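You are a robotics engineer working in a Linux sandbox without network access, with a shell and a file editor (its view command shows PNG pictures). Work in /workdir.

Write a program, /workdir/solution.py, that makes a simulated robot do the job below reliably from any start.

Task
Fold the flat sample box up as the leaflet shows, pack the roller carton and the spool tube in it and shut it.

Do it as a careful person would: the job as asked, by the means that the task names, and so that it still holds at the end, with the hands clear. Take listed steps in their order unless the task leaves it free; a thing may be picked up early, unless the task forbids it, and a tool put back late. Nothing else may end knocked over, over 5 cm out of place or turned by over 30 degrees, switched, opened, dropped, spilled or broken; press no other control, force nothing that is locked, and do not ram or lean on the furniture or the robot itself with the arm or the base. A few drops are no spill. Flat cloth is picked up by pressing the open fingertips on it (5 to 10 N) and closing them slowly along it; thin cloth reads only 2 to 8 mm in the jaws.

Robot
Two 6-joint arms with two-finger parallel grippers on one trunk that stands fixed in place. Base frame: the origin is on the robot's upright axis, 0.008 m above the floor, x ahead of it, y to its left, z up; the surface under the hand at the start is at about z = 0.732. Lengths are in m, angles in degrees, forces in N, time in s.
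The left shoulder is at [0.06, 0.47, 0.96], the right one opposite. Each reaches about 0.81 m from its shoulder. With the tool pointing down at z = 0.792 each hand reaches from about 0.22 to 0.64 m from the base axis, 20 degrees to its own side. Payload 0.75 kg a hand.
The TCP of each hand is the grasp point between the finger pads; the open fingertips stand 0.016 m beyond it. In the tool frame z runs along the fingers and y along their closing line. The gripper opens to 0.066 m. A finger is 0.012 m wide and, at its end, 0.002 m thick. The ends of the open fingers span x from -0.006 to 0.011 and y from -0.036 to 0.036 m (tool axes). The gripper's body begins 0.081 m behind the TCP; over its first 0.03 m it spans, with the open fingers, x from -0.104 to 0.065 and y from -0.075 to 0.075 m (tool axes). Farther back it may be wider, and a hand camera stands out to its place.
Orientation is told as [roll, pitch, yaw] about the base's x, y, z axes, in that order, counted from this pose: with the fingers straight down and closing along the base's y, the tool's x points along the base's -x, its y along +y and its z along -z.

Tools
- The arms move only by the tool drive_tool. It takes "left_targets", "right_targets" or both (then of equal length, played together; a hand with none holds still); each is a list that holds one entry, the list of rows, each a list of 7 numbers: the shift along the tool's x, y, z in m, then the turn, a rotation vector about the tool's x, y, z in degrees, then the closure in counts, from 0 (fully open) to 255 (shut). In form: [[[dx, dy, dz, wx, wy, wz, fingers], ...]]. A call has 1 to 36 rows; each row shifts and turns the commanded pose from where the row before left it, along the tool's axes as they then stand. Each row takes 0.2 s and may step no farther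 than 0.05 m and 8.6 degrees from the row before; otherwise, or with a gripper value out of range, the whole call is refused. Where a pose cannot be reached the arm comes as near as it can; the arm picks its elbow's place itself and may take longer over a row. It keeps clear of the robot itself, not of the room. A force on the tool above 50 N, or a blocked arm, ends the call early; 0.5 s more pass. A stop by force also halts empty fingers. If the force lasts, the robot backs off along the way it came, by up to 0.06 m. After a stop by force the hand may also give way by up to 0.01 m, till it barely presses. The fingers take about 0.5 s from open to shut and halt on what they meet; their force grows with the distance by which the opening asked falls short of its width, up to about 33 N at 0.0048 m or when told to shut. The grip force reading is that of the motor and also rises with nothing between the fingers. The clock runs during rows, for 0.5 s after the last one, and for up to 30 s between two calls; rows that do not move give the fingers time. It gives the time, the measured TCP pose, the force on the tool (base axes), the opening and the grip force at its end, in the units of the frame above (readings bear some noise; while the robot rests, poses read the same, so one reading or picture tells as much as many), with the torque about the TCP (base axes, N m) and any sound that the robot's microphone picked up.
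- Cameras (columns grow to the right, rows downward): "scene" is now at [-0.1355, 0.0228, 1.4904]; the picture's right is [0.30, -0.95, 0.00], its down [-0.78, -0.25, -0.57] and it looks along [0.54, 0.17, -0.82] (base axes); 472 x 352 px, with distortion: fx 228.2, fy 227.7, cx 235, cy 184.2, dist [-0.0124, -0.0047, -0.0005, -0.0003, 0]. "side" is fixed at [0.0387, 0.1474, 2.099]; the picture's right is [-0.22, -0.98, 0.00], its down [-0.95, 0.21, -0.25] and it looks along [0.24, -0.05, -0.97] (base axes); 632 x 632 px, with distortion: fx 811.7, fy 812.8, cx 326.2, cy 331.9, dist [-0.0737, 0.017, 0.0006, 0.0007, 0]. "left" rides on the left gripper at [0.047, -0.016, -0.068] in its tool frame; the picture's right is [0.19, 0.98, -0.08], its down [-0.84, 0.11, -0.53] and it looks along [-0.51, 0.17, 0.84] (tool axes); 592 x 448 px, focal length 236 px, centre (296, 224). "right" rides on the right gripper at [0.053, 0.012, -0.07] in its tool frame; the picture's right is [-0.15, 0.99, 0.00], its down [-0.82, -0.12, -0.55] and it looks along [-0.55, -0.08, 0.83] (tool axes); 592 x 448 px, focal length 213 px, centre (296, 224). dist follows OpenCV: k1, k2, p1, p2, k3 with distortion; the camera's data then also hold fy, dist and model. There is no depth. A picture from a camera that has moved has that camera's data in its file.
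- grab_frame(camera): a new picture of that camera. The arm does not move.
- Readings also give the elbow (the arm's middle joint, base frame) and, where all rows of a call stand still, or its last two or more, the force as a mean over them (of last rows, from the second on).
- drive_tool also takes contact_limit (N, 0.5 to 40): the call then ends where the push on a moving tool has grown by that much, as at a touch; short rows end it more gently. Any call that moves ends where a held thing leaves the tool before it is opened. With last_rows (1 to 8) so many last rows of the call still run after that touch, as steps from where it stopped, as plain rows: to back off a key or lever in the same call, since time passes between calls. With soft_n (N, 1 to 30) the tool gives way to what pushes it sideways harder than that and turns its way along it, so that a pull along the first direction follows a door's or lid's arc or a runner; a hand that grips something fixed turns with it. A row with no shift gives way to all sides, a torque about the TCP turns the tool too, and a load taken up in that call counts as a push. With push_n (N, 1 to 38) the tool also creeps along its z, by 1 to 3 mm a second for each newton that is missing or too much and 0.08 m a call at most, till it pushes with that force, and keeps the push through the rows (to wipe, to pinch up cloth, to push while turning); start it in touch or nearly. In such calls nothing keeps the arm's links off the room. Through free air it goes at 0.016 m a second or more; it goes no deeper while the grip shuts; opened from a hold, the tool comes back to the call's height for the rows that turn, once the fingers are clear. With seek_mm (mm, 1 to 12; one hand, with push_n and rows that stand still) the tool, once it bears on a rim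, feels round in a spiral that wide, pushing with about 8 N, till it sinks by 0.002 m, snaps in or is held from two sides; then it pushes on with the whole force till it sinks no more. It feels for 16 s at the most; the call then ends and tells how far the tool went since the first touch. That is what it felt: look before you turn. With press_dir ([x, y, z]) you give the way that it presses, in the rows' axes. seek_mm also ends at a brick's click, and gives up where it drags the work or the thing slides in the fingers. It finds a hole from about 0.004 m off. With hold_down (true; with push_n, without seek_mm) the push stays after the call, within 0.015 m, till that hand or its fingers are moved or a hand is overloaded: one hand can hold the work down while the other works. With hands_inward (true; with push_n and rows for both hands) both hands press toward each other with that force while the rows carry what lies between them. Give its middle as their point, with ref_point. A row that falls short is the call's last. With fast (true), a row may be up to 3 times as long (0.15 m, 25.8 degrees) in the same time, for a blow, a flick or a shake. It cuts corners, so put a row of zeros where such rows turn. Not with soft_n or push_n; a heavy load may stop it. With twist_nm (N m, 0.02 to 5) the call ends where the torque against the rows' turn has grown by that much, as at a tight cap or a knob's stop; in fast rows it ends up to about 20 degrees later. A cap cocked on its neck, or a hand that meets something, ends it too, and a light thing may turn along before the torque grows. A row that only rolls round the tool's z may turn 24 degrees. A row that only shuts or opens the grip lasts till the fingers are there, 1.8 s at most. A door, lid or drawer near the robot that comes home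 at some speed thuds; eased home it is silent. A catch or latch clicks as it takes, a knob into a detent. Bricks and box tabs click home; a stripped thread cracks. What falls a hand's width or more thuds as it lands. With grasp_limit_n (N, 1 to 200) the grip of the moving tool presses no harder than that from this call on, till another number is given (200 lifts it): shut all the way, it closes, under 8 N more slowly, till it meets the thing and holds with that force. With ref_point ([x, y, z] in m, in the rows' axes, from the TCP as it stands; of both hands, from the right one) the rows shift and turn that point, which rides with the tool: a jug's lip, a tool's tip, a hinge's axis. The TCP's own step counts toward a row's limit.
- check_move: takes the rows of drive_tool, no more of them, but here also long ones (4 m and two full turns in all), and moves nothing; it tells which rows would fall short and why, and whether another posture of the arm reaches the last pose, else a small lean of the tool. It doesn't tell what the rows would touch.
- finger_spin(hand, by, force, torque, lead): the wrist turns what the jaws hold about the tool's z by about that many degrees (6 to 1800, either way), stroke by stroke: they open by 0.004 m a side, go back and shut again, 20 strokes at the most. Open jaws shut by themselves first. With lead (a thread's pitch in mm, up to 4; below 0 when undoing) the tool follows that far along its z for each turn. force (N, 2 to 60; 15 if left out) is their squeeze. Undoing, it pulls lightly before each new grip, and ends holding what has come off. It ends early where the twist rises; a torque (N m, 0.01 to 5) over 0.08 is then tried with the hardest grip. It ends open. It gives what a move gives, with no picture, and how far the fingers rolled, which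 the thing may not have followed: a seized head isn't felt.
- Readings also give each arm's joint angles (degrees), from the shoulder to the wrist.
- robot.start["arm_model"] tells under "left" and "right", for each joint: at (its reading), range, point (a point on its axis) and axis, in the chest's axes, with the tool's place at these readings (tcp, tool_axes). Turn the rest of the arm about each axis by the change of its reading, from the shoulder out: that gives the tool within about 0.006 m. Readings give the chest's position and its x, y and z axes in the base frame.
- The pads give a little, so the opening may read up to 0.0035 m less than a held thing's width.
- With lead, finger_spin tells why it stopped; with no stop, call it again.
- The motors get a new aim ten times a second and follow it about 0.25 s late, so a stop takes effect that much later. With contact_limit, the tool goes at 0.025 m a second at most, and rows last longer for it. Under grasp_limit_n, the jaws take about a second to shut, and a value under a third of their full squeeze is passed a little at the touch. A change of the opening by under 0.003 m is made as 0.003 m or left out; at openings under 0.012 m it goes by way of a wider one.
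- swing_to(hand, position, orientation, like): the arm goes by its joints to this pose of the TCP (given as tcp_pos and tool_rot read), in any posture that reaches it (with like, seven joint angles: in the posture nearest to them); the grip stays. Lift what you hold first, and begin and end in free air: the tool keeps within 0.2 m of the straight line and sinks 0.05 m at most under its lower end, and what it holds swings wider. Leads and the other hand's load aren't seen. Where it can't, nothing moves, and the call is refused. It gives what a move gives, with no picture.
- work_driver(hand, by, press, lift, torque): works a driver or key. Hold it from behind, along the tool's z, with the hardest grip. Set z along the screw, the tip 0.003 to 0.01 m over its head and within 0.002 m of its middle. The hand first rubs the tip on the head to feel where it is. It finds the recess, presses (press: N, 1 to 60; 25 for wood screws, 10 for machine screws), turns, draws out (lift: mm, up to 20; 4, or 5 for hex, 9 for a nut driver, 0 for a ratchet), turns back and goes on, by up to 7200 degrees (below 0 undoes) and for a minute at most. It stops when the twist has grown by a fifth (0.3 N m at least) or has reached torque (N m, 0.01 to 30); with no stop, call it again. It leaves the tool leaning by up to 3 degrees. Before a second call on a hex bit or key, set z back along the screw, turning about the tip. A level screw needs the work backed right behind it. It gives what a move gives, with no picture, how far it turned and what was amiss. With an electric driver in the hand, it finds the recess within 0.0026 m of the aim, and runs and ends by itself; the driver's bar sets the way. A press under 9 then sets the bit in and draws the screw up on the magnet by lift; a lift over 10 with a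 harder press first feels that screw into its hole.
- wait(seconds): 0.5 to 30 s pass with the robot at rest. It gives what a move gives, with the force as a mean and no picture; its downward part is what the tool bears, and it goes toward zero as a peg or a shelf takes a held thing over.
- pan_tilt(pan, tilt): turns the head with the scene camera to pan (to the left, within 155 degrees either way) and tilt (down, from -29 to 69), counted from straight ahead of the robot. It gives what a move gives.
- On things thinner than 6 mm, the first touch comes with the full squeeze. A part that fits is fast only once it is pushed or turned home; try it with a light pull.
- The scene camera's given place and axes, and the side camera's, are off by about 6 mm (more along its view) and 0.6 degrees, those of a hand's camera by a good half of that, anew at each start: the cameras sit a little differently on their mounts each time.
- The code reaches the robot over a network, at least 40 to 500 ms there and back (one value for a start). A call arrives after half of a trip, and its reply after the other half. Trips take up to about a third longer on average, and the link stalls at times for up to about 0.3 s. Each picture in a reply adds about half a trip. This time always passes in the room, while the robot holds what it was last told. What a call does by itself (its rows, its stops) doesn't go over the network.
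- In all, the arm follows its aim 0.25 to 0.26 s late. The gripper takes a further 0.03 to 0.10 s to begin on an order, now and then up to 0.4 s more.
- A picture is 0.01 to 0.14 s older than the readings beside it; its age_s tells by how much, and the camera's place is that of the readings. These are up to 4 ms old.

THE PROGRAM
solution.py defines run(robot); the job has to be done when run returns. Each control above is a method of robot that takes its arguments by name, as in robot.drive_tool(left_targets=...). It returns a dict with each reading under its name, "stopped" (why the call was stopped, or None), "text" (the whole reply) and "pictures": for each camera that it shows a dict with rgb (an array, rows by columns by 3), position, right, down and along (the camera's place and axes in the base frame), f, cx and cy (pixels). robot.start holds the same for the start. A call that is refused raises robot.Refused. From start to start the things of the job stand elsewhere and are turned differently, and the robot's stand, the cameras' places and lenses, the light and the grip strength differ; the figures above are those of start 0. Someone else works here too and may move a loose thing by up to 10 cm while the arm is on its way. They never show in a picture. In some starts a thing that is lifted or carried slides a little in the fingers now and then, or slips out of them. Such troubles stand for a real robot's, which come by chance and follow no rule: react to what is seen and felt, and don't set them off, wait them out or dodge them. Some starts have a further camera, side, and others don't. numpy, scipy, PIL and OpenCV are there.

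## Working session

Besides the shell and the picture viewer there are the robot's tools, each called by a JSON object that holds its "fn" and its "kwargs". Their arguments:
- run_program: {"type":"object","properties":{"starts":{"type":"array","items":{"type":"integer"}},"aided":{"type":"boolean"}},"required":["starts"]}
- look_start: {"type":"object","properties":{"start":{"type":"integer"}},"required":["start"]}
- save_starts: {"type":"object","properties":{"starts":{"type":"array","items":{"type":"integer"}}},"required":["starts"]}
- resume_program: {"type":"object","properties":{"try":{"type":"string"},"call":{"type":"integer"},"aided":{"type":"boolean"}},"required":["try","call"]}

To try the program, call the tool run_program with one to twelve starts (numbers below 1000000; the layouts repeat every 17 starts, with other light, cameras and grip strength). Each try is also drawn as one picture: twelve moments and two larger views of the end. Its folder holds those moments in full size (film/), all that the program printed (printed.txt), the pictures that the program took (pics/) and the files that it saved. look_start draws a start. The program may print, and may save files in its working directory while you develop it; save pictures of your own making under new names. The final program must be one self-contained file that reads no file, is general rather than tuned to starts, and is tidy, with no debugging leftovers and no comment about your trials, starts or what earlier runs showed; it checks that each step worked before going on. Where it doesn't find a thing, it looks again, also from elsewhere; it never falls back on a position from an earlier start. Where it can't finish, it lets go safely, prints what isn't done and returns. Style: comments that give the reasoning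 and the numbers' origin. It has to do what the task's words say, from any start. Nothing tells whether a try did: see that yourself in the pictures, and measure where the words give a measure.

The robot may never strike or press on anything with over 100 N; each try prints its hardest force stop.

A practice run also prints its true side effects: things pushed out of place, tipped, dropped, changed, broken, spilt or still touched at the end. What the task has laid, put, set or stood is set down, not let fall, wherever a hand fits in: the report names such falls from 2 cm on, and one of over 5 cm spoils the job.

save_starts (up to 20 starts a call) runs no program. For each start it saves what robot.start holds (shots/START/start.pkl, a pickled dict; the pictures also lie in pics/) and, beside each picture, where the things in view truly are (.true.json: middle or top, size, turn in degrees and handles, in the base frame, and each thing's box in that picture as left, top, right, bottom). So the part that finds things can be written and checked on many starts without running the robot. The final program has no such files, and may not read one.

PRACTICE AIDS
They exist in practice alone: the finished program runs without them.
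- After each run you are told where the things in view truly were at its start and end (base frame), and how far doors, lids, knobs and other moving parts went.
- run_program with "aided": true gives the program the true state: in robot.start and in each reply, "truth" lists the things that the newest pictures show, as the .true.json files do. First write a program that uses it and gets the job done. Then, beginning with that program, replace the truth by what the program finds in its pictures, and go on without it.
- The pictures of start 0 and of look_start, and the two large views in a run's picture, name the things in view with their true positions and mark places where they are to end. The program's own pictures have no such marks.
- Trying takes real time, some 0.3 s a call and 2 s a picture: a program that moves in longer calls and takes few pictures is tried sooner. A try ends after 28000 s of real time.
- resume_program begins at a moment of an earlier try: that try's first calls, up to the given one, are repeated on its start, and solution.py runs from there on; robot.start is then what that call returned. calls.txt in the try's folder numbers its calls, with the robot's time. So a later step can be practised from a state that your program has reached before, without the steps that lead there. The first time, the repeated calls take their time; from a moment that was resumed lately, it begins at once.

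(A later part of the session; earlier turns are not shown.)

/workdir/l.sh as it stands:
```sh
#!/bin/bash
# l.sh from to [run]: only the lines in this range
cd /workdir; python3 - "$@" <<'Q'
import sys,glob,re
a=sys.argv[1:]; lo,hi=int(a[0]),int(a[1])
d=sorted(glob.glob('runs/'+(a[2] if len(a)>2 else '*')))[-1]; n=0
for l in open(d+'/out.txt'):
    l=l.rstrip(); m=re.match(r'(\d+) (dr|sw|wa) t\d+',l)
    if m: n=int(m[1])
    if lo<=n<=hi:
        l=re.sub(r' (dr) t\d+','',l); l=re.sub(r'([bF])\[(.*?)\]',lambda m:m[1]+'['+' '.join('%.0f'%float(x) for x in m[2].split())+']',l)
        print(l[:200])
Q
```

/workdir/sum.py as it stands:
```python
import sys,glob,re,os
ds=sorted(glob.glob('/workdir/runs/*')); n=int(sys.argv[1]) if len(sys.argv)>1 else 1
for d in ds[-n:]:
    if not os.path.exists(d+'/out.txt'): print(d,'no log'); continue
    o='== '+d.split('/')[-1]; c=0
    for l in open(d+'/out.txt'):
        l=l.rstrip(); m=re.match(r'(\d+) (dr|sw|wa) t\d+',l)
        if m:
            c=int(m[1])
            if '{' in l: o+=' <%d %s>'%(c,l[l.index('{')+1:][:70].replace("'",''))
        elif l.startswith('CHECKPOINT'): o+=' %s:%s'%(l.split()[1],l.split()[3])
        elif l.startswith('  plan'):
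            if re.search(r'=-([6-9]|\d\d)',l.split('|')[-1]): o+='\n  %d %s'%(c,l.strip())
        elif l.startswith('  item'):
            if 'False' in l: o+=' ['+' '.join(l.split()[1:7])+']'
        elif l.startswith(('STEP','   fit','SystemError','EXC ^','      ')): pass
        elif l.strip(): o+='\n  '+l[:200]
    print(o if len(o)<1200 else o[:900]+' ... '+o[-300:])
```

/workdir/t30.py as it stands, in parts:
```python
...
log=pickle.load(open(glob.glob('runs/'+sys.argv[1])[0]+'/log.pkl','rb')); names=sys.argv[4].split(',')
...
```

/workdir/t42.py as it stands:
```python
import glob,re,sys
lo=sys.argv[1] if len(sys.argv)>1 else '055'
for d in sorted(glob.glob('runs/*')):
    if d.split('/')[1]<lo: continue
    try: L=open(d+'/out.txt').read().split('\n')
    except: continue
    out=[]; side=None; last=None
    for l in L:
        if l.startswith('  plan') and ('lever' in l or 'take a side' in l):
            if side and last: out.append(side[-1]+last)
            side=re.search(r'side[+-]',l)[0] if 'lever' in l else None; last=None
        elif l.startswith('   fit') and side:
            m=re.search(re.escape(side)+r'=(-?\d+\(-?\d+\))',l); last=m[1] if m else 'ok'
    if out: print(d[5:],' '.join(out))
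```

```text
truly, at the end (base frame, m): flat sample box middle [0.366, 0.014, 0.751], turned 163.0 degrees; roller carton middle [0.354, -0.015, 0.763], turned 163.0 degrees; flat sample box inside top [0.365, 0.013, 0.753], turned 163.0 degrees; spool tube middle [0.372, 0.037, 0.764], turned 163.0 degrees; flat sample box right back ear middle [0.288, -0.036, 0.775], turned to 89.5 degrees (shut 90.0, open 0.0); flat sample box back wall middle [0.344, -0.057, 0.775], turned to 88.2 degrees (shut 90.0, open 0.0); flat sample box left back ear middle [0.402, -0.071, 0.775], turned to 89.5 degrees (shut 90.0, open 0.0); flat sample box lid middle [0.364, 0.008, 0.796], turned to 94.4 degrees (shut 90.0, open 0.0); flat sample box right lid wing middle [0.285, 0.034, 0.778], turned to 87.8 degrees (shut 90.0, open 0.0); flat sample box right side middle [0.283, 0.039, 0.775], turned to 89.6 degrees (shut 90.0, open 0.0); flat sample box wall top middle [0.386, 0.082, 0.799], turned to 90.1 degrees (shut 90.0, open 0.0); flat sample box left lid wing middle [0.444, -0.014, 0.778], turned to 87.8 degrees (shut 90.0, open 0.0); flat sample box front wall middle [0.387, 0.085, 0.775], turned to 89.4 degrees (shut 90.0, open 0.0); flat sample box left side middle [0.449, -0.011, 0.775], turned to 90.0 degrees (shut 90.0, open 0.0); flat sample box inner wall middle [0.385, 0.079, 0.775], turned to 89.0 degrees (shut 90.0, open 0.0)
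truly, parts that move: flat sample box left side turns from 90 (shut) to 0 (open) degrees: 0 at the start, 0 to 121.5 on the way, 90 at the end; flat sample box front wall turns from 90 (shut) to 0 (open) degrees: -0 at the start, -0.2 to 91.3 on the way, 89.4 at the end; flat sample box left front ear turns from 90 (shut) to 0 (open) degrees: -0 at the start, -0 to 144.9 on the way, 89.6 at the end; flat sample box wall top turns from 90 (shut) to 0 (open) degrees: -0 at the start, -0.1 to 97.1 on the way, 90.1 at the end; flat sample box back wall turns from 90 (shut) to 0 (open) degrees: -0 at the start, -2.1 to 90.6 on the way, 88.2 at the end; flat sample box left back ear turns from 90 (shut) to 0 (open) degrees: 0 at the start, -0.2 to 144.7 on the way, 89.5 at the end; flat sample box inner wall turns from 90 (shut) to 0 (open) degrees: 0 at the start, 0 to 113.2 on the way, 89 at the end; flat sample box right side turns from 90 (shut) to 0 (open) degrees: 0 at the start, 0 to 128 on the way, 89.6 at the end
DONE

start 89: the program ran to its end; ended at 1214 s after 475 calls; force stops 0; side effects: none; picture: runs/077_start89/film.png
truly, at the start (base frame, m): flat sample box middle [0.46, -0.128, 0.734], turned 157.0 degrees; roller carton middle [0.532, 0.201, 0.743], turned -63.0 degrees; flat sample box inside top [0.459, -0.129, 0.736], turned 157.0 degrees; spool tube middle [0.36, 0.198, 0.744], turned -43.0 degrees; flat sample box right front ear middle [0.399, 0.008, 0.734], turned to -0.0 degrees (shut 90.0, open 0.0); flat sample box right back ear middle [0.32, -0.174, 0.734], turned to 0.0 degrees (shut 90.0, open 0.0); flat sample box right side middle [0.359, -0.084, 0.734], turned to 0.0 degrees (shut 90.0, open 0.0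); flat sample box right lid wing middle [0.291, -0.266, 0.734], turned to 0.0 degrees (shut 90.0, open 0.0); flat sample box back wall middle [0.421, -0.218, 0.734], turned to -0.0 degrees (shut 90.0, open 0.0); flat sample box inner wall middle [0.521, 0.012, 0.734], turned to 0.0 degrees (shut 90.0, open 0.0); flat sample box wall top middle [0.51, -0.013, 0.734], turned to -0.0 degrees (shut 90.0, open 0.0); flat sample box lid middle [0.384, -0.303, 0.734], turned to 0.0 degrees (shut 90.0, open 0.0); flat sample box front wall middle [0.499, -0.038, 0.734], turned to -0.0 degrees (shut 90.0, open 0.0); flat sample box left back ear middle [0.523, -0.262, 0.734], turned to 0.0 degrees (shut 90.0, open 0.0); flat sample box lid flap middle [0.349, -0.384, 0.734], turned to 0.0 degrees (shut 90.0, open 0.0); flat sample box left side middle [0.562, -0.172, 0.734], turned to 0.0 degrees (shut 90.0, open 0.0)
truly, at the end (base frame, m): flat sample box middle [0.362, 0.005, 0.734], turned 164.0 degrees; roller carton middle [0.355, -0.026, 0.746], turned -16.0 degrees; flat sample box inside top [0.362, 0.003, 0.736], turned 164.0 degrees; spool tube middle [0.371, 0.028, 0.747], turned -16.0 degrees; flat sample box right back ear middle [0.285, -0.047, 0.758], turned to 89.5 degrees (shut 90.0, open 0.0); flat sample box back wall middle [0.341, -0.067, 0.759], turned to 88.6 degrees (shut 90.0, open 0.0); flat sample box left back ear middle [0.4, -0.08, 0.758], turned to 89.5 degrees (shut 90.0, open 0.0); flat sample box lid middle [0.36, -0.001, 0.782], turned to 91.7 degrees (shut 90.0, open 0.0); flat sample box right lid wing middle [0.282, 0.025, 0.764], turned to 87.8 degrees (shut 90.0, open 0.0); flat sample box right side middle [0.279, 0.029, 0.759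], turned to 89.9 degrees (shut 90.0, open 0.0); flat sample box left lid wing middle [0.441, -0.021, 0.764], turned to 87.8 degrees (shut 90.0, open 0.0); flat sample box right front ear middle [0.327, 0.089, 0.758], turned to 89.6 degrees (shut 90.0, open 0.0); flat sample box left side middle [0.445, -0.019, 0.759], turned to 89.7 degrees (shut 90.0, open 0.0)
truly, parts that move: flat sample box right front ear turns from 90 (shut) to 0 (open) degrees: -0 at the start, -0 to 145.3 on the way, 89.6 at the end; flat sample box right back ear turns from 90 (shut) to 0 (open) degrees: 0 at the start, 0 to 145.1 on the way, 89.5 at the end; flat sample box right side turns from 90 (shut) to 0 (open) degrees: 0 at the start, 0 to 127.7 on the way, 89.9 at the end; flat sample box right lid wing turns from 90 (shut) to 0 (open) degrees: 0 at the start, -0.2 to 124.5 on the way, 87.8 at the end; flat sample box back wall turns from 90 (shut) to 0 (open) degrees: -0 at the start, -1.3 to 90.6 on the way, 88.6 at the end; flat sample box inner wall turns from 90 (shut) to 0 (open) degrees: 0 at the start, 0 to 112.9 on the way, 88.5 at the end; flat sample box wall top turns from 90 (shut) to 0 (open) degrees: -0 at the start, -0.2 to 97.8 on the way, 90.6 at the end; flat sample box lid turns from 90 (shut) to 0 (open) degrees: 0 at the start, -0.3 to 91.7 on the way, 91.7 at the end
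DONE

start 90: the program ran to its end; ended at 1343 s after 494 calls; force stops 0; side effects: none; picture: runs/077_start90/film.png
truly, at the start (base frame, m): flat sample box middle [0.332, -0.153, 0.734], turned 119.0 degrees; roller carton middle [0.582, 0.022, 0.743], turned 58.0 degrees; flat sample box inside top [0.331, -0.154, 0.736], turned 119.0 degrees; spool tube middle [0.365, 0.123, 0.744], turned -128.0 degrees; leaflet middle [0.507, -0.358, 0.866], turned -133.0 degrees; flat sample box left side middle [0.385, -0.25, 0.734], turned to 0.0 degrees (shut 90.0, open 0.0); flat sample box left back ear middle [0.3, -0.297, 0.734], turned to 0.0 degrees (shut 90.0, open 0.0); flat sample box back wall middle [0.246, -0.2, 0.734], turned to -0.0 degrees (shut 90.0, open 0.0); flat sample box left front ear middle [0.473, -0.202, 0.734], turned to -0.0 degrees (shut 90.0, open 0.0); flat sample box left lid wing middle [0.21, -0.334, 0.734], turned to 0.0 degrees (shut 90.0, open 0.0); flat sample box front wall middle [0.418, -0.105, 0.734], turned to -0.0 degrees (shut 90.0, open 0.0); flat sample box lid middle [0.164, -0.245, 0.734], turned to 0.0 degrees (shut 90.0, open 0.0); flat sample box wall top middle [0.442, -0.092, 0.734], turned to -0.0 degrees (shut 90.0, open 0.0); flat sample box inner wall middle [0.466, -0.079, 0.734], turned to 0.0 degrees (shut 90.0, open 0.0); flat sample box right side middle [0.279, -0.056, 0.734], turned to 0.0 degrees (shut 90.0, open 0.0); flat sample box right back ear middle [0.193, -0.103, 0.734], turned to 0.0 degrees (shut 90.0, open 0.0)
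truly, at the end (base frame, m): flat sample box middle [0.359, 0.015, 0.734], turned 163.0 degrees; roller carton middle [0.345, -0.017, 0.746], turned -17.0 degrees; flat sample box inside top [0.359, 0.013, 0.736], turned 163.0 degrees; spool tube middle [0.365, 0.04, 0.747], turned -17.0 degrees; flat sample box right back ear middle [0.281, -0.036, 0.759], turned to 89.6 degrees (shut 90.0, open 0.0); flat sample box back wall middle [0.338, -0.056, 0.759], turned to 90.0 degrees (shut 90.0, open 0.0); leaflet middle [0.521, -0.384, 0.866], turned -138.0 degrees; flat sample box left back ear middle [0.395, -0.07, 0.758], turned to 89.6 degrees (shut 90.0, open 0.0); flat sample box lid middle [0.358, 0.01, 0.782], turned to 90.2 degrees (shut 90.0, open 0.0); flat sample box right side middle [0.276, 0.04, 0.759], turned to 89.3 degrees (shut 90.0, open 0.0); flat sample box right front ear middle [0.325, 0.099, 0.759], turned to 89.6 degrees (shut 90.0, open 0.0); flat sample box left lid wing middle [0.438, -0.011, 0.764], turned to 88.1 degrees (shut 90.0, open 0.0); flat sample box wall top middle [0.38, 0.083, 0.782], turned to 90.7 degrees (shut 90.0, open 0.0); flat sample box left side middle [0.441, -0.01, 0.759], turned to 91.2 degrees (shut 90.0, open 0.0)
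truly, parts that move: flat sample box left side turns from 90 (shut) to 0 (open) degrees: 0 at the start, 0 to 130.2 on the way, 91.2 at the end; flat sample box left back ear turns from 90 (shut) to 0 (open) degrees: 0 at the start, -0.1 to 145.1 on the way, 89.6 at the end; flat sample box back wall turns from 90 (shut) to 0 (open) degrees: -0 at the start, -1.8 to 90.6 on the way, 90 at the end; flat sample box left front ear turns from 90 (shut) to 0 (open) degrees: -0 at the start, -0 to 143.4 on the way, 89.6 at the end; flat sample box left lid wing turns from 90 (shut) to 0 (open) degrees: 0 at the start, -0.5 to 124.7 on the way, 88.1 at the end; flat sample box front wall turns from 90 (shut) to 0 (open) degrees: -0 at the start, -0 to 91 on the way, 89.4 at the end; flat sample box lid turns from 90 (shut) to 0 (open) degrees: 0 at the start, -0.4 to 90.2 on the way, 90.2 at the end; flat sample box wall top turns from 90 (shut) to 0 (open) degrees: -0 at the start, -0.1 to 98 on the way, 90.7 at the end
DONE

start 91: the program ran to its end; ended at 1302 s after 507 calls; force stops 0; side effects: none; picture: runs/077_start91/film.png
truly, at the start (base frame, m): flat sample box middle [0.322, -0.118, 0.741], turned 164.0 degrees; roller carton middle [0.449, 0.192, 0.749], turned -133.0 degrees; flat sample box inside top [0.322, -0.119, 0.742], turned 164.0 degrees; spool tube middle [0.319, 0.207, 0.75], turned 37.0 degrees; flat sample box inner wall middle [0.365, 0.029, 0.741], turned to 0.0 degrees (shut 90.0, open 0.0); flat sample box wall top middle [0.358, 0.003, 0.741], turned to -0.0 degrees (shut 90.0, open 0.0); flat sample box front wall middle [0.35, -0.023, 0.741], turned to -0.0 degrees (shut 90.0, open 0.0); flat sample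 box right side middle [0.216, -0.087, 0.741], turned to 0.0 degrees (shut 90.0, open 0.0); flat sample box right front ear middle [0.244, 0.009, 0.741], turned to -0.0 degrees (shut 90.0, open 0.0); flat sample box back wall middle [0.294, -0.212, 0.741], turned to -0.0 degrees (shut 90.0, open 0.0); flat sample box left front ear middle [0.456, -0.053, 0.741], turned to -0.0 degrees (shut 90.0, open 0.0); flat sample box right back ear middle [0.189, -0.18, 0.741], turned to 0.0 degrees (shut 90.0, open 0.0); flat sample box left side middle [0.428, -0.149, 0.741], turned to 0.0 degrees (shut 90.0, open 0.0); flat sample box left back ear middle [0.401, -0.243, 0.741], turned to 0.0 degrees (shut 90.0, open 0.0); flat sample box lid middle [0.268, -0.301, 0.741], turned to 0.0 degrees (shut 90.0, open 0.0); flat sample box right lid wing middle [0.171, -0.276, 0.741], turned to 0.0 degrees (shut 90.0, open 0.0)
truly, at the end (base frame, m): flat sample box middle [0.367, 0.019, 0.741], turned 164.0 degrees; roller carton middle [0.356, -0.014, 0.752], turned -17.0 degrees; flat sample box inside top [0.367, 0.017, 0.742], turned 164.0 degrees; spool tube middle [0.369, 0.043, 0.753], turned -16.0 degrees; flat sample box right back ear middle [0.29, -0.032, 0.765], turned to 89.6 degrees (shut 90.0, open 0.0); flat sample box back wall middle [0.346, -0.052, 0.765], turned to 89.5 degrees (shut 90.0, open 0.0); flat sample box left back ear middle [0.405, -0.066, 0.765], turned to 89.6 degrees (shut 90.0, open 0.0); flat sample box lid middle [0.366, 0.014, 0.787], turned to 91.5 degrees (shut 90.0, open 0.0); flat sample box right lid wing middle [0.287, 0.04, 0.769], turned to 87.8 degrees (shut 90.0, open 0.0); flat sample box right side middle [0.284, 0.043, 0.765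], turned to 89.7 degrees (shut 90.0, open 0.0); flat sample box right front ear middle [0.332, 0.103, 0.765], turned to 89.6 degrees (shut 90.0, open 0.0); flat sample box wall top middle [0.387, 0.087, 0.789], turned to 90.3 degrees (shut 90.0, open 0.0); flat sample box left lid wing middle [0.446, -0.007, 0.769], turned to 87.8 degrees (shut 90.0, open 0.0); flat sample box front wall middle [0.388, 0.09, 0.765], turned to 89.4 degrees (shut 90.0, open 0.0); flat sample box left side middle [0.451, -0.005, 0.765], turned to 89.7 degrees (shut 90.0, open 0.0); flat sample box inner wall middle [0.386, 0.083, 0.765], turned to 88.9 degrees (shut 90.0, open 0.0)
truly, parts that move: flat sample box inner wall turns from 90 (shut) to 0 (open) degrees: 0 at the start, 0 to 111.5 on the way, 88.9 at the end; flat sample box wall top turns from 90 (shut) to 0 (open) degrees: -0 at the start, -0.1 to 98.1 on the way, 90.3 at the end; flat sample box front wall turns from 90 (shut) to 0 (open) degrees: -0 at the start, -1.4 to 91.3 on the way, 89.4 at the end; flat sample box right side turns from 90 (shut) to 0 (open) degrees: 0 at the start, 0 to 127.8 on the way, 89.7 at the end; flat sample box right front ear turns from 90 (shut) to 0 (open) degrees: -0 at the start, -0 to 144.8 on the way, 89.6 at the end; flat sample box back wall turns from 90 (shut) to 0 (open) degrees: -0 at the start, -1.6 to 90.5 on the way, 89.5 at the end; flat sample box left front ear turns from 90 (shut) to 0 (open) degrees: -0 at the start, -0.2 to 144.1 on the way, 89.6 at the end; flat sample box right back ear turns from 90 (shut) to 0 (open) degrees: 0 at the start, 0 to 144.5 on the way, 89.6 at the end
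DONE

start 92: the program ran to its end; ended at 1259 s after 490 calls; force stops 0; side effects: none; picture: runs/077_start92/film.png
truly, at the start (base frame, m): flat sample box middle [0.479, -0.097, 0.737], turned 176.0 degrees; roller carton middle [0.63, 0.241, 0.746], turned -93.0 degrees; flat sample box inside top [0.478, -0.099, 0.739], turned 176.0 degrees; spool tube middle [0.461, 0.215, 0.747], turned -34.0 degrees; flat sample box right side middle [0.368, -0.09, 0.737], turned to 0.0 degrees (shut 90.0, open 0.0); flat sample box inner wall middle [0.489, 0.055, 0.737], turned to 0.0 degrees (shut 90.0, open 0.0); flat sample box right back ear middle [0.362, -0.187, 0.737], turned to 0.0 degrees (shut 90.0, open 0.0); flat sample box wall top middle [0.487, 0.028, 0.737], turned to -0.0 degrees (shut 90.0, open 0.0); flat sample box right front ear middle [0.375, 0.01, 0.737], turned to -0.0 degrees (shut 90.0, open 0.0); flat sample box back wall middle [0.472, -0.195, 0.737], turned to -0.0 degrees (shut 90.0, open 0.0); flat sample box front wall middle [0.485, 0.001, 0.737], turned to -0.0 degrees (shut 90.0, open 0.0); flat sample box right lid wing middle [0.365, -0.284, 0.737], turned to 0.0 degrees (shut 90.0, open 0.0); flat sample box lid middle [0.465, -0.288, 0.737], turned to 0.0 degrees (shut 90.0, open 0.0); flat sample box left front ear middle [0.596, -0.005, 0.737], turned to -0.0 degrees (shut 90.0, open 0.0); flat sample box left side middle [0.589, -0.105, 0.737], turned to 0.0 degrees (shut 90.0, open 0.0); flat sample box left back ear middle [0.582, -0.202, 0.737], turned to 0.0 degrees (shut 90.0, open 0.0)
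truly, at the end (base frame, m): flat sample box middle [0.365, 0.035, 0.737], turned 159.0 degrees; roller carton middle [0.353, 0.006, 0.749], turned 159.0 degrees; flat sample box inside top [0.365, 0.033, 0.739], turned 159.0 degrees; spool tube middle [0.372, 0.058, 0.75], turned -21.0 degrees; flat sample box back wall middle [0.339, -0.035, 0.761], turned to 88.5 degrees (shut 90.0, open 0.0); flat sample box left back ear middle [0.396, -0.052, 0.761], turned to 89.5 degrees (shut 90.0, open 0.0); flat sample box right front ear middle [0.337, 0.122, 0.761], turned to 89.6 degrees (shut 90.0, open 0.0); flat sample box lid middle [0.363, 0.029, 0.782], turned to 94.0 degrees (shut 90.0, open 0.0); flat sample box wall top middle [0.391, 0.101, 0.785], turned to 90.5 degrees (shut 90.0, open 0.0); flat sample box right lid wing middle [0.287, 0.061, 0.764], turned to 87.8 degrees (shut 90.0, open 0.0); flat sample box front wall middle [0.392, 0.104, 0.761], turned to 89.4 degrees (shut 90.0, open 0.0); flat sample box right side middle [0.284, 0.066, 0.761], turned to 89.5 degrees (shut 90.0, open 0.0); flat sample box inner wall middle [0.389, 0.098, 0.761], turned to 88.7 degrees (shut 90.0, open 0.0); flat sample box lid flap middle [0.388, 0.094, 0.759], turned to 85.8 degrees (shut 90.0, open 0.0)
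truly, parts that move: flat sample box right side turns from 90 (shut) to 0 (open) degrees: 0 at the start, 0 to 129.6 on the way, 89.5 at the end; flat sample box inner wall turns from 90 (shut) to 0 (open) degrees: 0 at the start, 0 to 115.4 on the way, 88.7 at the end; flat sample box right back ear turns from 90 (shut) to 0 (open) degrees: 0 at the start, 0 to 144.7 on the way, 90 at the end; flat sample box wall top turns from 90 (shut) to 0 (open) degrees: -0 at the start, -0.1 to 97.4 on the way, 90.5 at the end; flat sample box right front ear turns from 90 (shut) to 0 (open) degrees: -0 at the start, -0 to 144.5 on the way, 89.6 at the end; flat sample box back wall turns from 90 (shut) to 0 (open) degrees: -0 at the start, -1.3 to 90.5 on the way, 88.5 at the end; flat sample box front wall turns from 90 (shut) to 0 (open) degrees: -0 at the start, -1.7 to 91.3 on the way, 89.4 at the end; flat sample box right lid wing turns from 90 (shut) to 0 (open) degrees: 0 at the start, 0 to 123 on the way, 87.8 at the end
DONE

start 93: the program ran to its end; ended at 1210 s after 485 calls; force stops 0; side effects: none; picture: runs/077_start93/film.png
truly, at the start (base frame, m): flat sample box middle [0.4, -0.109, 0.75], turned -169.0 degrees; roller carton middle [0.566, 0.138, 0.759], turned 32.0 degrees; flat sample box inside top [0.401, -0.111, 0.752], turned -169.0 degrees; spool tube middle [0.325, 0.177, 0.76], turned 152.0 degrees; flat sample box right side middle [0.292, -0.131, 0.75], turned to 0.0 degrees (shut 90.0, open 0.0); flat sample box right back ear middle [0.311, -0.226, 0.75], turned to 0.0 degrees (shut 90.0, open 0.0); flat sample box right front ear middle [0.272, -0.033, 0.75], turned to -0.0 degrees (shut 90.0, open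 0.0); flat sample box back wall middle [0.419, -0.206, 0.75], turned to -0.0 degrees (shut 90.0, open 0.0); flat sample box front wall middle [0.381, -0.013, 0.75], turned to -0.0 degrees (shut 90.0, open 0.0); flat sample box wall top middle [0.376, 0.014, 0.75], turned to -0.0 degrees (shut 90.0, open 0.0); flat sample box right lid wing middle [0.34, -0.319, 0.75], turned to 0.0 degrees (shut 90.0, open 0.0); flat sample box inner wall middle [0.371, 0.041, 0.75], turned to 0.0 degrees (shut 90.0, open 0.0); flat sample box lid middle [0.437, -0.297, 0.75], turned to 0.0 degrees (shut 90.0, open 0.0); flat sample box left side middle [0.509, -0.088, 0.75], turned to 0.0 degrees (shut 90.0, open 0.0); flat sample box left back ear middle [0.527, -0.184, 0.75], turned to 0.0 degrees (shut 90.0, open 0.0); flat sample box left front ear middle [0.489, 0.01, 0.75], turned to -0.0 degrees (shut 90.0, open 0.0)
truly, at the end (base frame, m): flat sample box middle [0.352, 0.015, 0.75], turned 162.0 degrees; roller carton middle [0.338, -0.015, 0.762], turned -18.0 degrees; flat sample box inside top [0.352, 0.014, 0.752], turned 162.0 degrees; spool tube middle [0.359, 0.04, 0.763], turned -18.0 degrees; flat sample box right back ear middle [0.274, -0.034, 0.775], turned to 89.5 degrees (shut 90.0, open 0.0); flat sample box back wall middle [0.33, -0.056, 0.775], turned to 89.0 degrees (shut 90.0, open 0.0); flat sample box left back ear middle [0.387, -0.07, 0.775], turned to 89.5 degrees (shut 90.0, open 0.0); flat sample box lid middle [0.351, 0.01, 0.797], turned to 91.9 degrees (shut 90.0, open 0.0); flat sample box right lid wing middle [0.273, 0.038, 0.779], turned to 87.7 degrees (shut 90.0, open 0.0); flat sample box right side middle [0.27, 0.042, 0.775], turned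 to 89.3 degrees (shut 90.0, open 0.0); flat sample box right front ear middle [0.319, 0.1, 0.775], turned to 89.6 degrees (shut 90.0, open 0.0); flat sample box left lid wing middle [0.43, -0.013, 0.779], turned to 87.8 degrees (shut 90.0, open 0.0); flat sample box wall top middle [0.374, 0.083, 0.798], turned to 91.0 degrees (shut 90.0, open 0.0); flat sample box left side middle [0.435, -0.011, 0.775], turned to 89.6 degrees (shut 90.0, open 0.0); flat sample box front wall middle [0.375, 0.086, 0.775], turned to 89.4 degrees (shut 90.0, open 0.0); flat sample box inner wall middle [0.373, 0.079, 0.775], turned to 88.2 degrees (shut 90.0, open 0.0)
truly, parts that move: flat sample box right side turns from 90 (shut) to 0 (open) degrees: 0 at the start, 0 to 129.3 on the way, 89.3 at the end; flat sample box right back ear turns from 90 (shut) to 0 (open) degrees: 0 at the start, 0 to 144.5 on the way, 89.5 at the end; flat sample box right front ear turns from 90 (shut) to 0 (open) degrees: -0 at the start, -0 to 145 on the way, 89.6 at the end; flat sample box back wall turns from 90 (shut) to 0 (open) degrees: -0 at the start, -1.4 to 90.6 on the way, 89 at the end; flat sample box front wall turns from 90 (shut) to 0 (open) degrees: -0 at the start, -1.3 to 91.5 on the way, 89.4 at the end; flat sample box wall top turns from 90 (shut) to 0 (open) degrees: -0 at the start, -0.1 to 97.9 on the way, 91 at the end; flat sample box right lid wing turns from 90 (shut) to 0 (open) degrees: 0 at the start, 0 to 123.9 on the way, 87.7 at the end; flat sample box inner wall turns from 90 (shut) to 0 (open) degrees: 0 at the start, 0 to 112.5 on the way, 88.2 at the end
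DONE

start 94: the program ran to its end; ended at 1465 s after 479 calls; force stops 0; side effects: none; picture: runs/077_start94/film.png
truly, at the start (base frame, m): flat sample box middle [0.461, -0.133, 0.743], turned 167.0 degrees; roller carton middle [0.554, 0.09, 0.752], turned -32.0 degrees; flat sample box inside top [0.46, -0.134, 0.745], turned 167.0 degrees; spool tube middle [0.265, -0.004, 0.753], turned 107.0 degrees; flat sample box back wall middle [0.439, -0.228, 0.743], turned to -0.0 degrees (shut 90.0, open 0.0); flat sample box right back ear middle [0.332, -0.204, 0.743], turned to 0.0 degrees (shut 90.0, open 0.0); flat sample box right lid wing middle [0.32, -0.3, 0.743], turned to 0.0 degrees (shut 90.0, open 0.0); flat sample box lid middle [0.419, -0.319, 0.743], turned to 0.0 degrees (shut 90.0, open 0.0); flat sample box right front ear middle [0.375, -0.011, 0.743], turned to -0.0 degrees (shut 90.0, open 0.0); flat sample box right side middle [0.353, -0.108, 0.743], turned to 0.0 degrees (shut 90.0, open 0.0); flat sample box left back ear middle [0.547, -0.252, 0.743], turned to 0.0 degrees (shut 90.0, open 0.0); flat sample box inner wall middle [0.494, 0.016, 0.743], turned to 0.0 degrees (shut 90.0, open 0.0); flat sample box left lid wing middle [0.516, -0.344, 0.743], turned to 0.0 degrees (shut 90.0, open 0.0); flat sample box lid flap middle [0.399, -0.405, 0.743], turned to 0.0 degrees (shut 90.0, open 0.0); flat sample box wall top middle [0.488, -0.01, 0.743], turned to -0.0 degrees (shut 90.0, open 0.0); flat sample box front wall middle [0.482, -0.037, 0.743], turned to -0.0 degrees (shut 90.0, open 0.0)
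truly, at the end (base frame, m): flat sample box middle [0.371, 0.016, 0.743], turned 164.0 degrees; roller carton middle [0.36, -0.015, 0.755], turned 164.0 degrees; flat sample box inside top [0.37, 0.015, 0.745], turned 164.0 degrees; spool tube middle [0.376, 0.039, 0.756], turned -15.0 degrees; flat sample box right back ear middle [0.294, -0.036, 0.767], turned to 89.5 degrees (shut 90.0, open 0.0); flat sample box back wall middle [0.351, -0.055, 0.767], turned to 89.4 degrees (shut 90.0, open 0.0); flat sample box left back ear middle [0.409, -0.068, 0.767], turned to 89.6 degrees (shut 90.0, open 0.0); flat sample box lid middle [0.369, 0.011, 0.79], turned to 91.7 degrees (shut 90.0, open 0.0); flat sample box right lid wing middle [0.29, 0.036, 0.772], turned to 87.7 degrees (shut 90.0, open 0.0); flat sample box right side middle [0.287, 0.04, 0.767], turned to 89.5 degrees (shut 90.0, open 0.0); flat sample box right front ear middle [0.334, 0.1, 0.768], turned to 89.6 degrees (shut 90.0, open 0.0); flat sample box wall top middle [0.39, 0.085, 0.791], turned to 89.8 degrees (shut 90.0, open 0.0); flat sample box left lid wing middle [0.449, -0.009, 0.772], turned to 87.8 degrees (shut 90.0, open 0.0); flat sample box left side middle [0.454, -0.007, 0.767], turned to 89.9 degrees (shut 90.0, open 0.0); flat sample box front wall middle [0.391, 0.088, 0.767], turned to 89.4 degrees (shut 90.0, open 0.0)
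truly, parts that move: flat sample box back wall turns from 90 (shut) to 0 (open) degrees: -0 at the start, -1.3 to 90.6 on the way, 89.4 at the end; flat sample box right back ear turns from 90 (shut) to 0 (open) degrees: 0 at the start, 0 to 145.2 on the way, 89.5 at the end; flat sample box right lid wing turns from 90 (shut) to 0 (open) degrees: 0 at the start, 0 to 125.2 on the way, 87.7 at the end; flat sample box lid turns from 90 (shut) to 0 (open) degrees: 0 at the start, -0.5 to 91.7 on the way, 91.7 at the end; flat sample box right front ear turns from 90 (shut) to 0 (open) degrees: -0 at the start, -0 to 144.9 on the way, 89.6 at the end; flat sample box right side turns from 90 (shut) to 0 (open) degrees: 0 at the start, 0 to 122.1 on the way, 89.5 at the end; flat sample box left back ear turns from 90 (shut) to 0 (open) degrees: 0 at the start, 0 to 145.2 on the way, 89.6 at the end; flat sample box inner wall turns from 90 (shut) to 0 (open) degrees: 0 at the start, 0 to 111.7 on the way, 89.4 at the end
DONE
```

```bash
cd /workdir && python3 sum.py 12; python3 t42.py 077
```

```text
== 077_start73 1:18 [22 spool left False [-68.5 -39.3]] 2:37 3:116 4:182 5:237 6:299 7:319 <348 heard: click, click}> 8:360 9:386 10:477
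  477 plan carry the roller carton right (1, -45, 0, 0, 24) 0 3.142 | reach=-56 wrist=5 card=-22 0s
  477 plan carry the roller carton right (1, -45, 0, -22, 24) 23 0 | reach=2 wrist=11 card=-7 4s
  486 plan carry the roller carton left (-1, 30, -10, 0, 24) 0 3.142 | reach=1 card=-13 0s 11:520 12:535 13:573
  DONE 0 back=90 lid=91 flap=89 wing+=88 wing-=88 top=91 inner=88
== 077_start84 1:18 2:43 3:119 4:184 5:218 6:256 7:276 <294 heard: click, click}> 8:305 9:331 10:399 11:414 12:429 13:467
  DONE 0 back=89 lid=91 flap=89 wing+=88 wing-=88 top=90 inner=90
== 077_start85 1:18 [22 spool left False [37.8 -48.4]] 2:49 3:142 4:230 5:264 6:292 7:312 <330 heard: click, click}> 8:342 9:368 10:450 11:466 12:481 13:521
  DONE 0 back=87 lid=93 flap=87 wing+=88 wing-=88 top=90 inner=89
== 077_start86 1:18 2:43 3:156 4:237 5:270 6:298 7:318 <362 heard: click, click}> 8:373 9:399 10:480 11:495 12:510 13:550
  DONE 0 back=90 lid=90 flap=90 wing+=88 wing-=88 top=90 inner=89
== 077_start87 1:18 2:43 <96 stopped: stopped in row 2 (right hand): the force on the tool passe>
  MISHAP 96 stopped in row 2 (right hand): the force on the tool passed its limit at 54 N (the readings are from after the stop); the commanded pose is now the me @ first_side>raise_side>lever>move>driv 3:181 4:273 5:305 6:333 7:353 <371 heard: click, click}> 8:382 9:409 10:481 11:496
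  MISHAP 503 the spool tube is not in the fingers @ pack>carry 12:530 13:569
  DONE 2 back=88 lid=93 flap=86 wing+=88 wing-=88 top=90 inner=89
== 077_start88 1:19 2:48 3:127 4:192 5:226 6:254 7:274 <292 heard: click, click}> 8:304 9:330 10:412 11:427 12:442 13:480
  DONE 0 back=88 lid=94 flap=85 wing+=88 wing-=88 top=90 inner=89
== 077_start89 1:18 2:43 3:120 4:186 5:220 6:248 7:268 <287 heard: click, click}> 8:299 9:325 10:397 11:412 12:431 13:469
  DONE 0 back=89 lid=92 flap=88 wing+=88 wing-=88 top=91 inner=88
== 077_start90 1:18 2:31 3:110 4:174 5:226 6:254 7:275 <294 heard: click, click}> 8:305 9:331 10:418 11:434 12:450
  456 plan move the right hand right 0.09 0.08 | leaflet=-13 0s 13:488
  DONE 0 back=90 lid=90 flap=90 wing+=88 wing-=88 top=91 inner=88
== 077_start91 1:18 2:43 3:122 4:189 5:223 6:278 7:298 <317 heard: click, click}> 8:328 9:354 10:431 11:446 12:461 13:501
  DONE 0 back=90 lid=92 flap=89 wing+=88 wing-=88 top=90 inner=89
== 077_start92 1:18 2:31 3:115 4:197 5:239 6:267 7:287 <306 heard: click, click}> 8:317 9:343 10:415 11:430 12:445 13:484
  DONE 0 back=88 lid=94 flap=86 wing+=88 wing-=88 top=90 inner=89
== 077_start93 1:18 2:43 3:122 4:187 5:221 6:249 7:269 <288 heard: click, click}> 8:299 9:325 10:399 11:414 12:430 13:479
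  DONE 0 back=89 lid=92 flap=88 wing+=88 wing-=88 top=91 inner=88
== 077_start94 1:18 2:43 3:121 4:185 5:218 6:246 7:266 <284 heard: click, click}> 8:295 9:321 10:404 11:419 12:434 13:473
  DONE 0 back=89 lid=92 flap=88 wing+=88 wing-=88 top=90 inner=89
077_start73 -ok -ok +ok +ok
077_start84 +ok +ok -ok -ok
077_start85 +ok +ok +ok -ok -ok -ok
077_start86 +ok +ok +ok +ok -ok -ok -ok
077_start87 +ok +ok +ok +ok -ok -ok -ok
077_start88 +ok +ok -ok -ok
077_start89 -ok -ok +ok +ok
077_start90 -ok -ok +ok +ok
077_start91 +ok +ok -ok -ok
077_start92 -ok -ok +ok +ok
077_start93 -ok -ok +ok +ok
077_start94 -ok -ok +ok +ok
```

```bash
cd /workdir && cat > t43.py <<'EOF'
import pickle,sys,glob,numpy as np
for d in sys.argv[1:]:
    try: log=pickle.load(open(d+'/log.pkl','rb'))
    except Exception: continue
    last=None; out=[]
    for e in log:
        for t in e[3].get('truth',[]):
            if t['name']=='leaflet':
                c=np.array(t['centre'])
                if last is not None and np.linalg.norm(c-last[1])>0.0015: out.append((last[0],e[0],np.round((c-last[1])*1000).tolist()))
                last=(e[0],c)
    if last: print(d,out)
EOF
python3 t43.py runs/077_start90 runs/077_start73; ./l.sh 450 462 077_start90 | grep -v "^   fit"; ./l.sh 92 98 077_start87 | grep -v "^   fit"; grep -h "leaflet=" runs/077_start90/out.txt | cut -c1-120
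```

```text
runs/077_start90 [(276, 327, [12.0, -24.0, 0.0])]
runs/077_start73 []
450 wa t1171
CHECKPOINT 12 077_start90 450 t1171
STEP 12 shut the lid
  plan take a side left 1 side- -1 20 -45 | card=13 0s
451 L b[-88 24 74] e[-1.0 1.2 2.1] F[2 -2 -2] w23.2
453 L b[-87 24 38] e[-0.6 1.8 2.0] F[-2 2 1] w23.2
454 L b[-86 23 38] e[0.6 0.5 2.2] F[-1 1 2] w1.8
455 L b[-106 40 38] e[1.1 1.7 2.2] F[-1 2 1] w1.8 box [356 0 734] -17 t0
456 L b[-87 23 38] e[-0.1 0.2 2.2] F[-0 -2 13] w2.1
  plan raise the lid right 1 55 | leaflet=-3 card=15 0s
  plan move the right hand right 0.09 0.08 | leaflet=-13 0s
457 R b[75 -201 111] e[-3.0 -2.5 -1.8] F[-2 -1 2] w64.9
460 R b[69 -16 119] e[-1.3 -3.7 -2.2] F[-3 -5 0] w65.1  be+=90 be-=90 lid=32
461 L b[-86 74 87] e[-0.5 -0.2 1.9] F[3 -1 -2] w23.9  back=90
  plan reach the near wing left -1 5 |  0s
462 L b[-87 -8 245] e[-1.1 1.2 2.8] F[-2 4 -0] w63.0
92 R b[106 1 0] e[1.6 -2.5 0.4] F[1 -2 3] w60.7
93 R b[105 1 -1] e[0.7 -2.5 -1.0] F[2 4 15] w60.4
94 R b[105 -0 2] e[1.5 -3.5 -1.3] F[4 5 31] w55.4  side+=10
95 R b[105 0 4] e[1.5 -3.4 -1.7] F[3 7 36] w55.4  side+=15
96 R b[106 -0 8] e[3.6 -3.9 -0.1] F[-0 -2 1] w57.8  side+=4 {'stopped': 'stopped in row 2 (right hand): the force on the tool passed its limit at 54 N (the readings are from after the stop); the comma
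MISHAP 96 stopped in row 2 (right hand): the force on the tool passed its limit at 54 N (the readings are from after the stop); the commanded pose is now the me @ first_side>raise_side>lever>move>driv
97 R b[91 2 78] e[0.4 2.4 0.8] F[1 -1 -2] w66.0
98 sw t200 R b[91 -6 147] e[0.7 -6.5 69.9] F[1 1 -2] w66.0
  plan raise the back right 1 0 -40 | elbow=10 leaflet=6 0s
  plan raise the lid right 1 55 | leaflet=-3 card=15 0s
  plan move the right hand right 0.09 0.08 | leaflet=-13 0s
```

```bash
cd /workdir && python3 t43.py runs/0[5-7]*_start* | grep -v '\[\]$' | cut -c1-200; ./l.sh 305 328 077_start90 | grep -v "^   fit" | cut -c1-150; grep -n "def raise_back" -A48 src/f_fold.py
```

```text
runs/050_start26 [(65, 341, [6.0, 0.0, 0.0])]
runs/057_start11 [(120, 131, [2.0, -1.0, 0.0])]
runs/057_start26 [(65, 328, [6.0, 0.0, 0.0])]
runs/058_start11 [(129, 145, [6.0, -1.0, 0.0]), (147, 352, [14.0, -4.0, 0.0])]
runs/058_start35 [(82, 211, [2.0, -1.0, 0.0])]
runs/060_start56 [(456, 515, [5.0, -2.0, 0.0])]
runs/065_start62 [(46, 47, [-1.0, -2.0, 0.0])]
runs/075_start77 [(65, 442, [13.0, -2.0, 0.0])]
runs/077_start90 [(276, 327, [12.0, -24.0, 0.0])]
305 wa t741
CHECKPOINT 8 077_start90 305 t741
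STEP 8 fold up the back wall
  plan take a side left 1 side- -1 0 0 |  0s
306 L b[-86 4 77] e[1.0 0.4 5.2] F[2 -3 0] w25.1
308 L b[-86 5 19] e[-0.1 1.8 2.7] F[1 -1 2] w25.1
309 L b[-87 5 18] e[-0.1 1.9 1.9] F[0 -0 1] w1.8
310 L b[-127 59 18] e[1.2 -0.6 1.8] F[1 -2 7] w1.8 box [373 33 734] -8 t0
  plan raise the back right 1 0 -40 | elbow=10 leaflet=6 0s
  plan hold the box down left -10 90 35 |  0s
311 R b[-36 -309 110] e[0.9 0.4 0.6] F[1 0 1] w60.0
314 L b[-86 13 38] e[0.2 1.2 0.8] F[3 -3 -2] w1.8 box [373 36 756] -8 t17
315 R b[-39 -266 99] e[-2.7 0.1 0.7] F[-2 0 2] w60.0
316 R b[-38 -266 98] e[-1.9 0.3 -0.4] F[-0 -1 2] w1.8
317 L b[-87 34 104] e[-0.8 0.6 0.0] F[2 -3 -2] w29.9
318 L b[-29 52 87] e[1.1 1.5 2.3] F[1 -0 1] w40.7
319 L b[-30 16 33] e[-0.4 2.6 1.5] F[-2 2 2] w40.7
320 L b[-28 -1 10] e[2.5 6.0 2.8] F[-3 4 4] w40.9 R b[-38 -260 90] e[-1.6 -1.9 -1.0] F[-1 -3 -0] w1.8 box [374 37 741] -9 t5 back=11 flap=-5 lid=8
321 L b[-29 -6 3] e[1.3 1.7 0.4] F[-0 -1 21] w40.9 box [373 33 734] -9 t0 back=20 flap=-8
322 L b[-29 -5 3] e[1.4 1.8 0.4] F[-1 3 25] w40.9 R b[-37 -30 199] e[-0.0 -1.4 -0.4] F[-3 -12 -8] w2.1  back=91 be+=90 be-=90 flap=-11 lid=17
323 wa t810
324 L b[-28 -5 3] e[1.5 1.9 0.3] F[-2 0 25] w40.9 R b[-37 -182 174] e[-0.8 0.6 -1.1] F[2 1 2] w1.8  back=53 be+=87 be-=87 flap=-1 lid=7
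325 R b[-38 -207 216] e[-1.5 1.4 -2.4] F[0 1 -1] w29.9  back=44
326 L b[-30 33 60] e[-0.2 -0.1 0.3] F[4 -3 -3] w40.7
327 L b[-153 408 244] e[-0.0 0.5 -0.3] F[3 0 1] w65.8
328 R b[16 -147 247] e[0.4 0.5 0.5] F[-2 -3 -1] w65.5
416:    def raise_back(self):
417-        """The left hand tips the box forward, so that the right one can take the flap by its
418-        faces. A push would fold the lid's crease, the weaker one. So the flap is pulled up and
419-        over, and bent back a little: both keep the lid straight."""
420-        def shape(back, lid, flap):
421-            return self.shape(back=back, lid=lid, flap=flap)
422-
423-        def pose(flip, slant, x, back, lid, flap, pull=0):
424-            frames = shape(back, lid, flap)
425-            return on_panel(frames["flap"], (x, -280, 0), aimed(rz(slant * DEG) @ EY, flip * EZ),
426-                            SHUT).but(push=-pull * frames["lid"][0][:, 1])
427-
428-        def astride(*grip):
429-            """Where the flap is once the box is tipped. The lid then sags by 3 degrees."""
430-            back, lid, flap = map(self.est.angle, ("back", "lid", "flap"))
431-            return self.tipped(pose(*grip, back + tip[1] / 6, lid, flap), *tip).but(opening=0.06)
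432-        # The flap has to be 0.1 m high for the hand's rail to clear the bench.
433-        tip = (74, min(self.est.angle("back") * 0.6 + self.est.angle("lid") * 0.45 - 18, 0))
434-        rise = [(21, 8, -10, 6), (28, 10, -13, 12), (42, 10, -14, 11),
435-                (60, 10, -14, 9), (75, 10, -14, 8), (92, 16, -14, 9)]
436-        fall = [(80, 8, 0, 2), (68, 5, 0, 0), (56, 3, 0, 0)]
437-
438-        def work(_, *grip):
439-            return [(p, shape(*rise[0][:3])) for p in (astride(*grip).back(0.045), astride(*grip))] + [
440-                (pose(*grip, *s), shape(*s[:3])) for s in rise]
441-
442-        def dislike(_, flip, slant, x):
443-            return abs(slant) / 200 + abs(x) / 100
444-        options, touched = list(itertools.product(["right"], FLIPS, (0, -10, -20, -30), (0, -20, -40))), ("lid", "flap")
445-        goal = self.best_place(FAR, options, work, touched, dislike, 0.1, left=self.on_side("side-", -1, 0, 0))
446-        _, hold, goal = self.take_side(["side-"], ["left"], goal, places=(0, 20), tip=tip)
447-        self.slide("left", goal)
448-        _, *grip = self.choose("raise the back", options, work, touched, (), dislike)
449-        down = self.holding_down("left", (-10, 10), work("right", *grip), 0.75 * grip[2])
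450-        self.travel("right", astride(*grip).back(0.045))
451-        self.look(*HANDS)
452-        self.move(0.04, rest=2, left=[self.tipped(hold(90), tip[0], k * tip[1]) for k in (0.5, 1)])
453-        self.move(0.04, right=astride(*grip))
454-        self.pinch("right", astride(*grip).but(opening=0.02))
455-        self.withdraw("left", 0.07, 0.03)
456-        self.travel("left", down().back(0.1))
457-        rise = [s for s in rise if s[0] > self.est.angle("back")] or rise[-1:]
458-        self.move(0.06, left=down().back(0.035))
459-        self.move(0.04, left=down().but(5 * MM * EZ), right=pose(*grip, *rise[0][:3]))
460-        self.bear_down("left", down(), 33)
461-        for crease, angle in (("back", 46), ("lid", 6), ("flap", 0)):
462-            self.est.expect(crease, angle, 8)
463-        path = [pose(*grip, *s) for s in rise]
464-        self.move(0.05, right=path, left=[down().but(push=press(33) - [0.5, 0.5, 0] * p.push) for p in path])
```

```bash
cd /workdir && cat > t44.py <<'EOF'
import pickle,sys,glob,numpy as np
from scipy.spatial import HalfspaceIntersection
from scipy.optimize import linprog
for d in sys.argv[1:]:
    try: log=pickle.load(open(d+'/log.pkl','rb'))
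    except Exception: continue
    T=[t for e in log for t in e[3].get('truth',[]) if t['name']=='leaflet']
    if not T: continue
    st=pickle.loads([e for e in log if e[4]][-1][4])[2]
    P=st['obstacles']['leaflet']
    r=linprog([0,0,0,-1],A_ub=np.c_[P[:,:3],np.ones(len(P))],b_ub=-P[:,3],bounds=[(None,None)]*4)
    V=np.unique(HalfspaceIntersection(P,r.x[:3]).intersections.round(4),axis=0)
    top=V[V[:,2]>V[:,2].max()-0.01]; low=V[V[:,2]<V[:,2].min()+0.01]
    n=P[np.argmin(abs(P[:,2]-0.454)),:3]; yaw=np.degrees(np.arctan2(-n[1],-n[0]))
    f=-n[:2]/np.linalg.norm(n[:2]); c=top.mean(0)-np.r_[f*0.0675,0.1325]
    t=T[0]; e=c-t['centre']
    print(d[5:],t['centre'],t['yaw']+90,'err depth %.0f side %.0f z %.0f yaw %.1f'%(e[:2]@f*1000,e[:2]@[-f[1],f[0]]*1000,e[2]*1000,yaw-t['yaw']-90))
print(t)
EOF
python3 t44.py runs/07[57]_start* runs/06[01]_start56
```

```text
075_start77 [0.727, -0.196, 0.874] 7.0 err depth -24 side 7 z 1 yaw -1.0
075_start79 [0.676, -0.291, 0.873] -11.0 err depth -24 side -4 z -0 yaw 0.0
075_start80 [0.693, -0.254, 0.877] 10.0 err depth -10 side 4 z -3 yaw -0.0
075_start81 [0.694, -0.275, 0.866] -5.0 err depth -23 side 6 z 6 yaw -2.5
075_start82 [0.714, 0.028, 0.867] 3.0 err depth -17 side 1 z 7 yaw -3.0
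075_start83 [0.779, 0.014, 0.882] 0.0 err depth -15 side -2 z -6 yaw 0.0
077_start73 [0.507, -0.358, 0.866] -43.0 err depth -36 side 5 z -2 yaw 1.0
077_start84 [0.696, -0.015, 0.883] 7.0 err depth -15 side -8 z -2 yaw -1.0
077_start85 [0.671, -0.11, 0.865] -4.0 err depth -15 side -7 z 7 yaw -1.0
077_start86 [0.661, -0.22, 0.877] -11.0 err depth -27 side 0 z -5 yaw -1.0
077_start87 [0.506, -0.477, 0.867] -44.0 err depth -16 side 4 z 3 yaw -0.0
077_start88 [0.667, -0.14, 0.882] 10.0 err depth -6 side 12 z -5 yaw -3.0
077_start90 [0.507, -0.358, 0.866] -43.0 err depth -33 side 5 z 6 yaw 1.0
077_start91 [0.7, -0.148, 0.872] -12.0 err depth -25 side 5 z 1 yaw -0.0
077_start94 [0.727, -0.196, 0.874] 7.0 err depth -20 side -1 z -1 yaw -1.0
060_start56 [0.507, -0.358, 0.866] -43.0 err depth -31 side -6 z 0 yaw 0.0
061_start56 [0.507, -0.358, 0.866] -43.0 err depth -31 side -6 z 0 yaw -1.0
{'name': 'leaflet', 'centre': [0.507, -0.358, 0.866], 'size': [0.42, 0.193, 0.265], 'yaw': -133.0, 'tilt': 0, 'foot_top_z': [0.733, 0.998]}
```

```bash
cd /workdir && ./l.sh 275 304 077_start90 | grep -v "^   fit" | grep -E " R b|plan" | sed -E 's/L b.*w[0-9.]+ R/R/' | cut -c1-110; ls runs/077_start90/pics | grep png | awk -F_ '$1>=270 && $1<=331' | tr '\n' ' '; ls runs/077_start90/film
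```

```text
  plan take a side right 1 side+ -1 -20 -20 | other hand=4 0s
277 R b[90 -21 69] e[-1.8 1.8 0.5] F[-4 -4 1] w32.9
279 R b[89 -24 11] e[-3.1 -0.3 -0.5] F[-2 -2 1] w32.9
280 R b[86 -25 12] e[-0.9 -2.1 -2.6] F[5 5 -2] w1.8 box [352 16 736] -1 t1 side+=88
281 R b[147 -65 16] e[-5.2 5.6 1.2] F[-4 -1 1] w2.1 box [415 -17 738] -6 t2
282 R b[84 -26 9] e[-3.0 -2.4 -5.5] F[-2 -2 6] w2.1 box [412 -19 734] -6 t0 back=3
  plan roll the front wall left -1 |  0s
292 R b[84 -26 11] e[-2.2 -3.0 -4.3] F[7 6 3] w2.1
296 R b[83 -43 69] e[-2.3 1.2 -2.6] F[5 4 -2] w29.9
297 R b[-189 -297 245] e[-0.4 1.2 0.4] F[-1 -2 -1] w66.0
  plan press the front wall left 1 0 |  0s
272_left.png 273_scene.png 275_left.png 284_left.png 285_scene.png 290_right.png 291_scene.png 295_left.png 296_right.png 307_left.png 308_scene.png 312_right.png 318_scene.png 319_right.png 320_left.png 00_0s.png
01_69s.png
02_142s.png
03_309s.png
04_425s.png
05_597s.png
06_727s.png
07_838s.png
08_911s.png
09_1115s.png
10_1236s.png
11_1343s.png
```

```bash
cd /workdir && python3 - <<'EOF'
import cv2,glob,numpy as np
d='runs/077_start90/pics/'
fs=sorted(glob.glob(d+'*scene.png')); fs=[f for f in fs if 255<=int(f.split('/')[-1][:3])<=320]
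ims=[]
for f in fs:
    im=cv2.resize(cv2.imread(f)[60:250,200:420],None,fx=2,fy=2,interpolation=cv2.INTER_CUBIC); cv2.putText(im,f.split('/')[-1],(4,18),0,0.6,(0,255,255),2); ims.append(im)
while len(ims)%3: ims.append(ims[0]*0)
cv2.imwrite('v/a.png',np.vstack([np.hstack(ims[i:i+3]) for i in range(0,len(ims),3)]))
EOF
```

```text
(no output)
```

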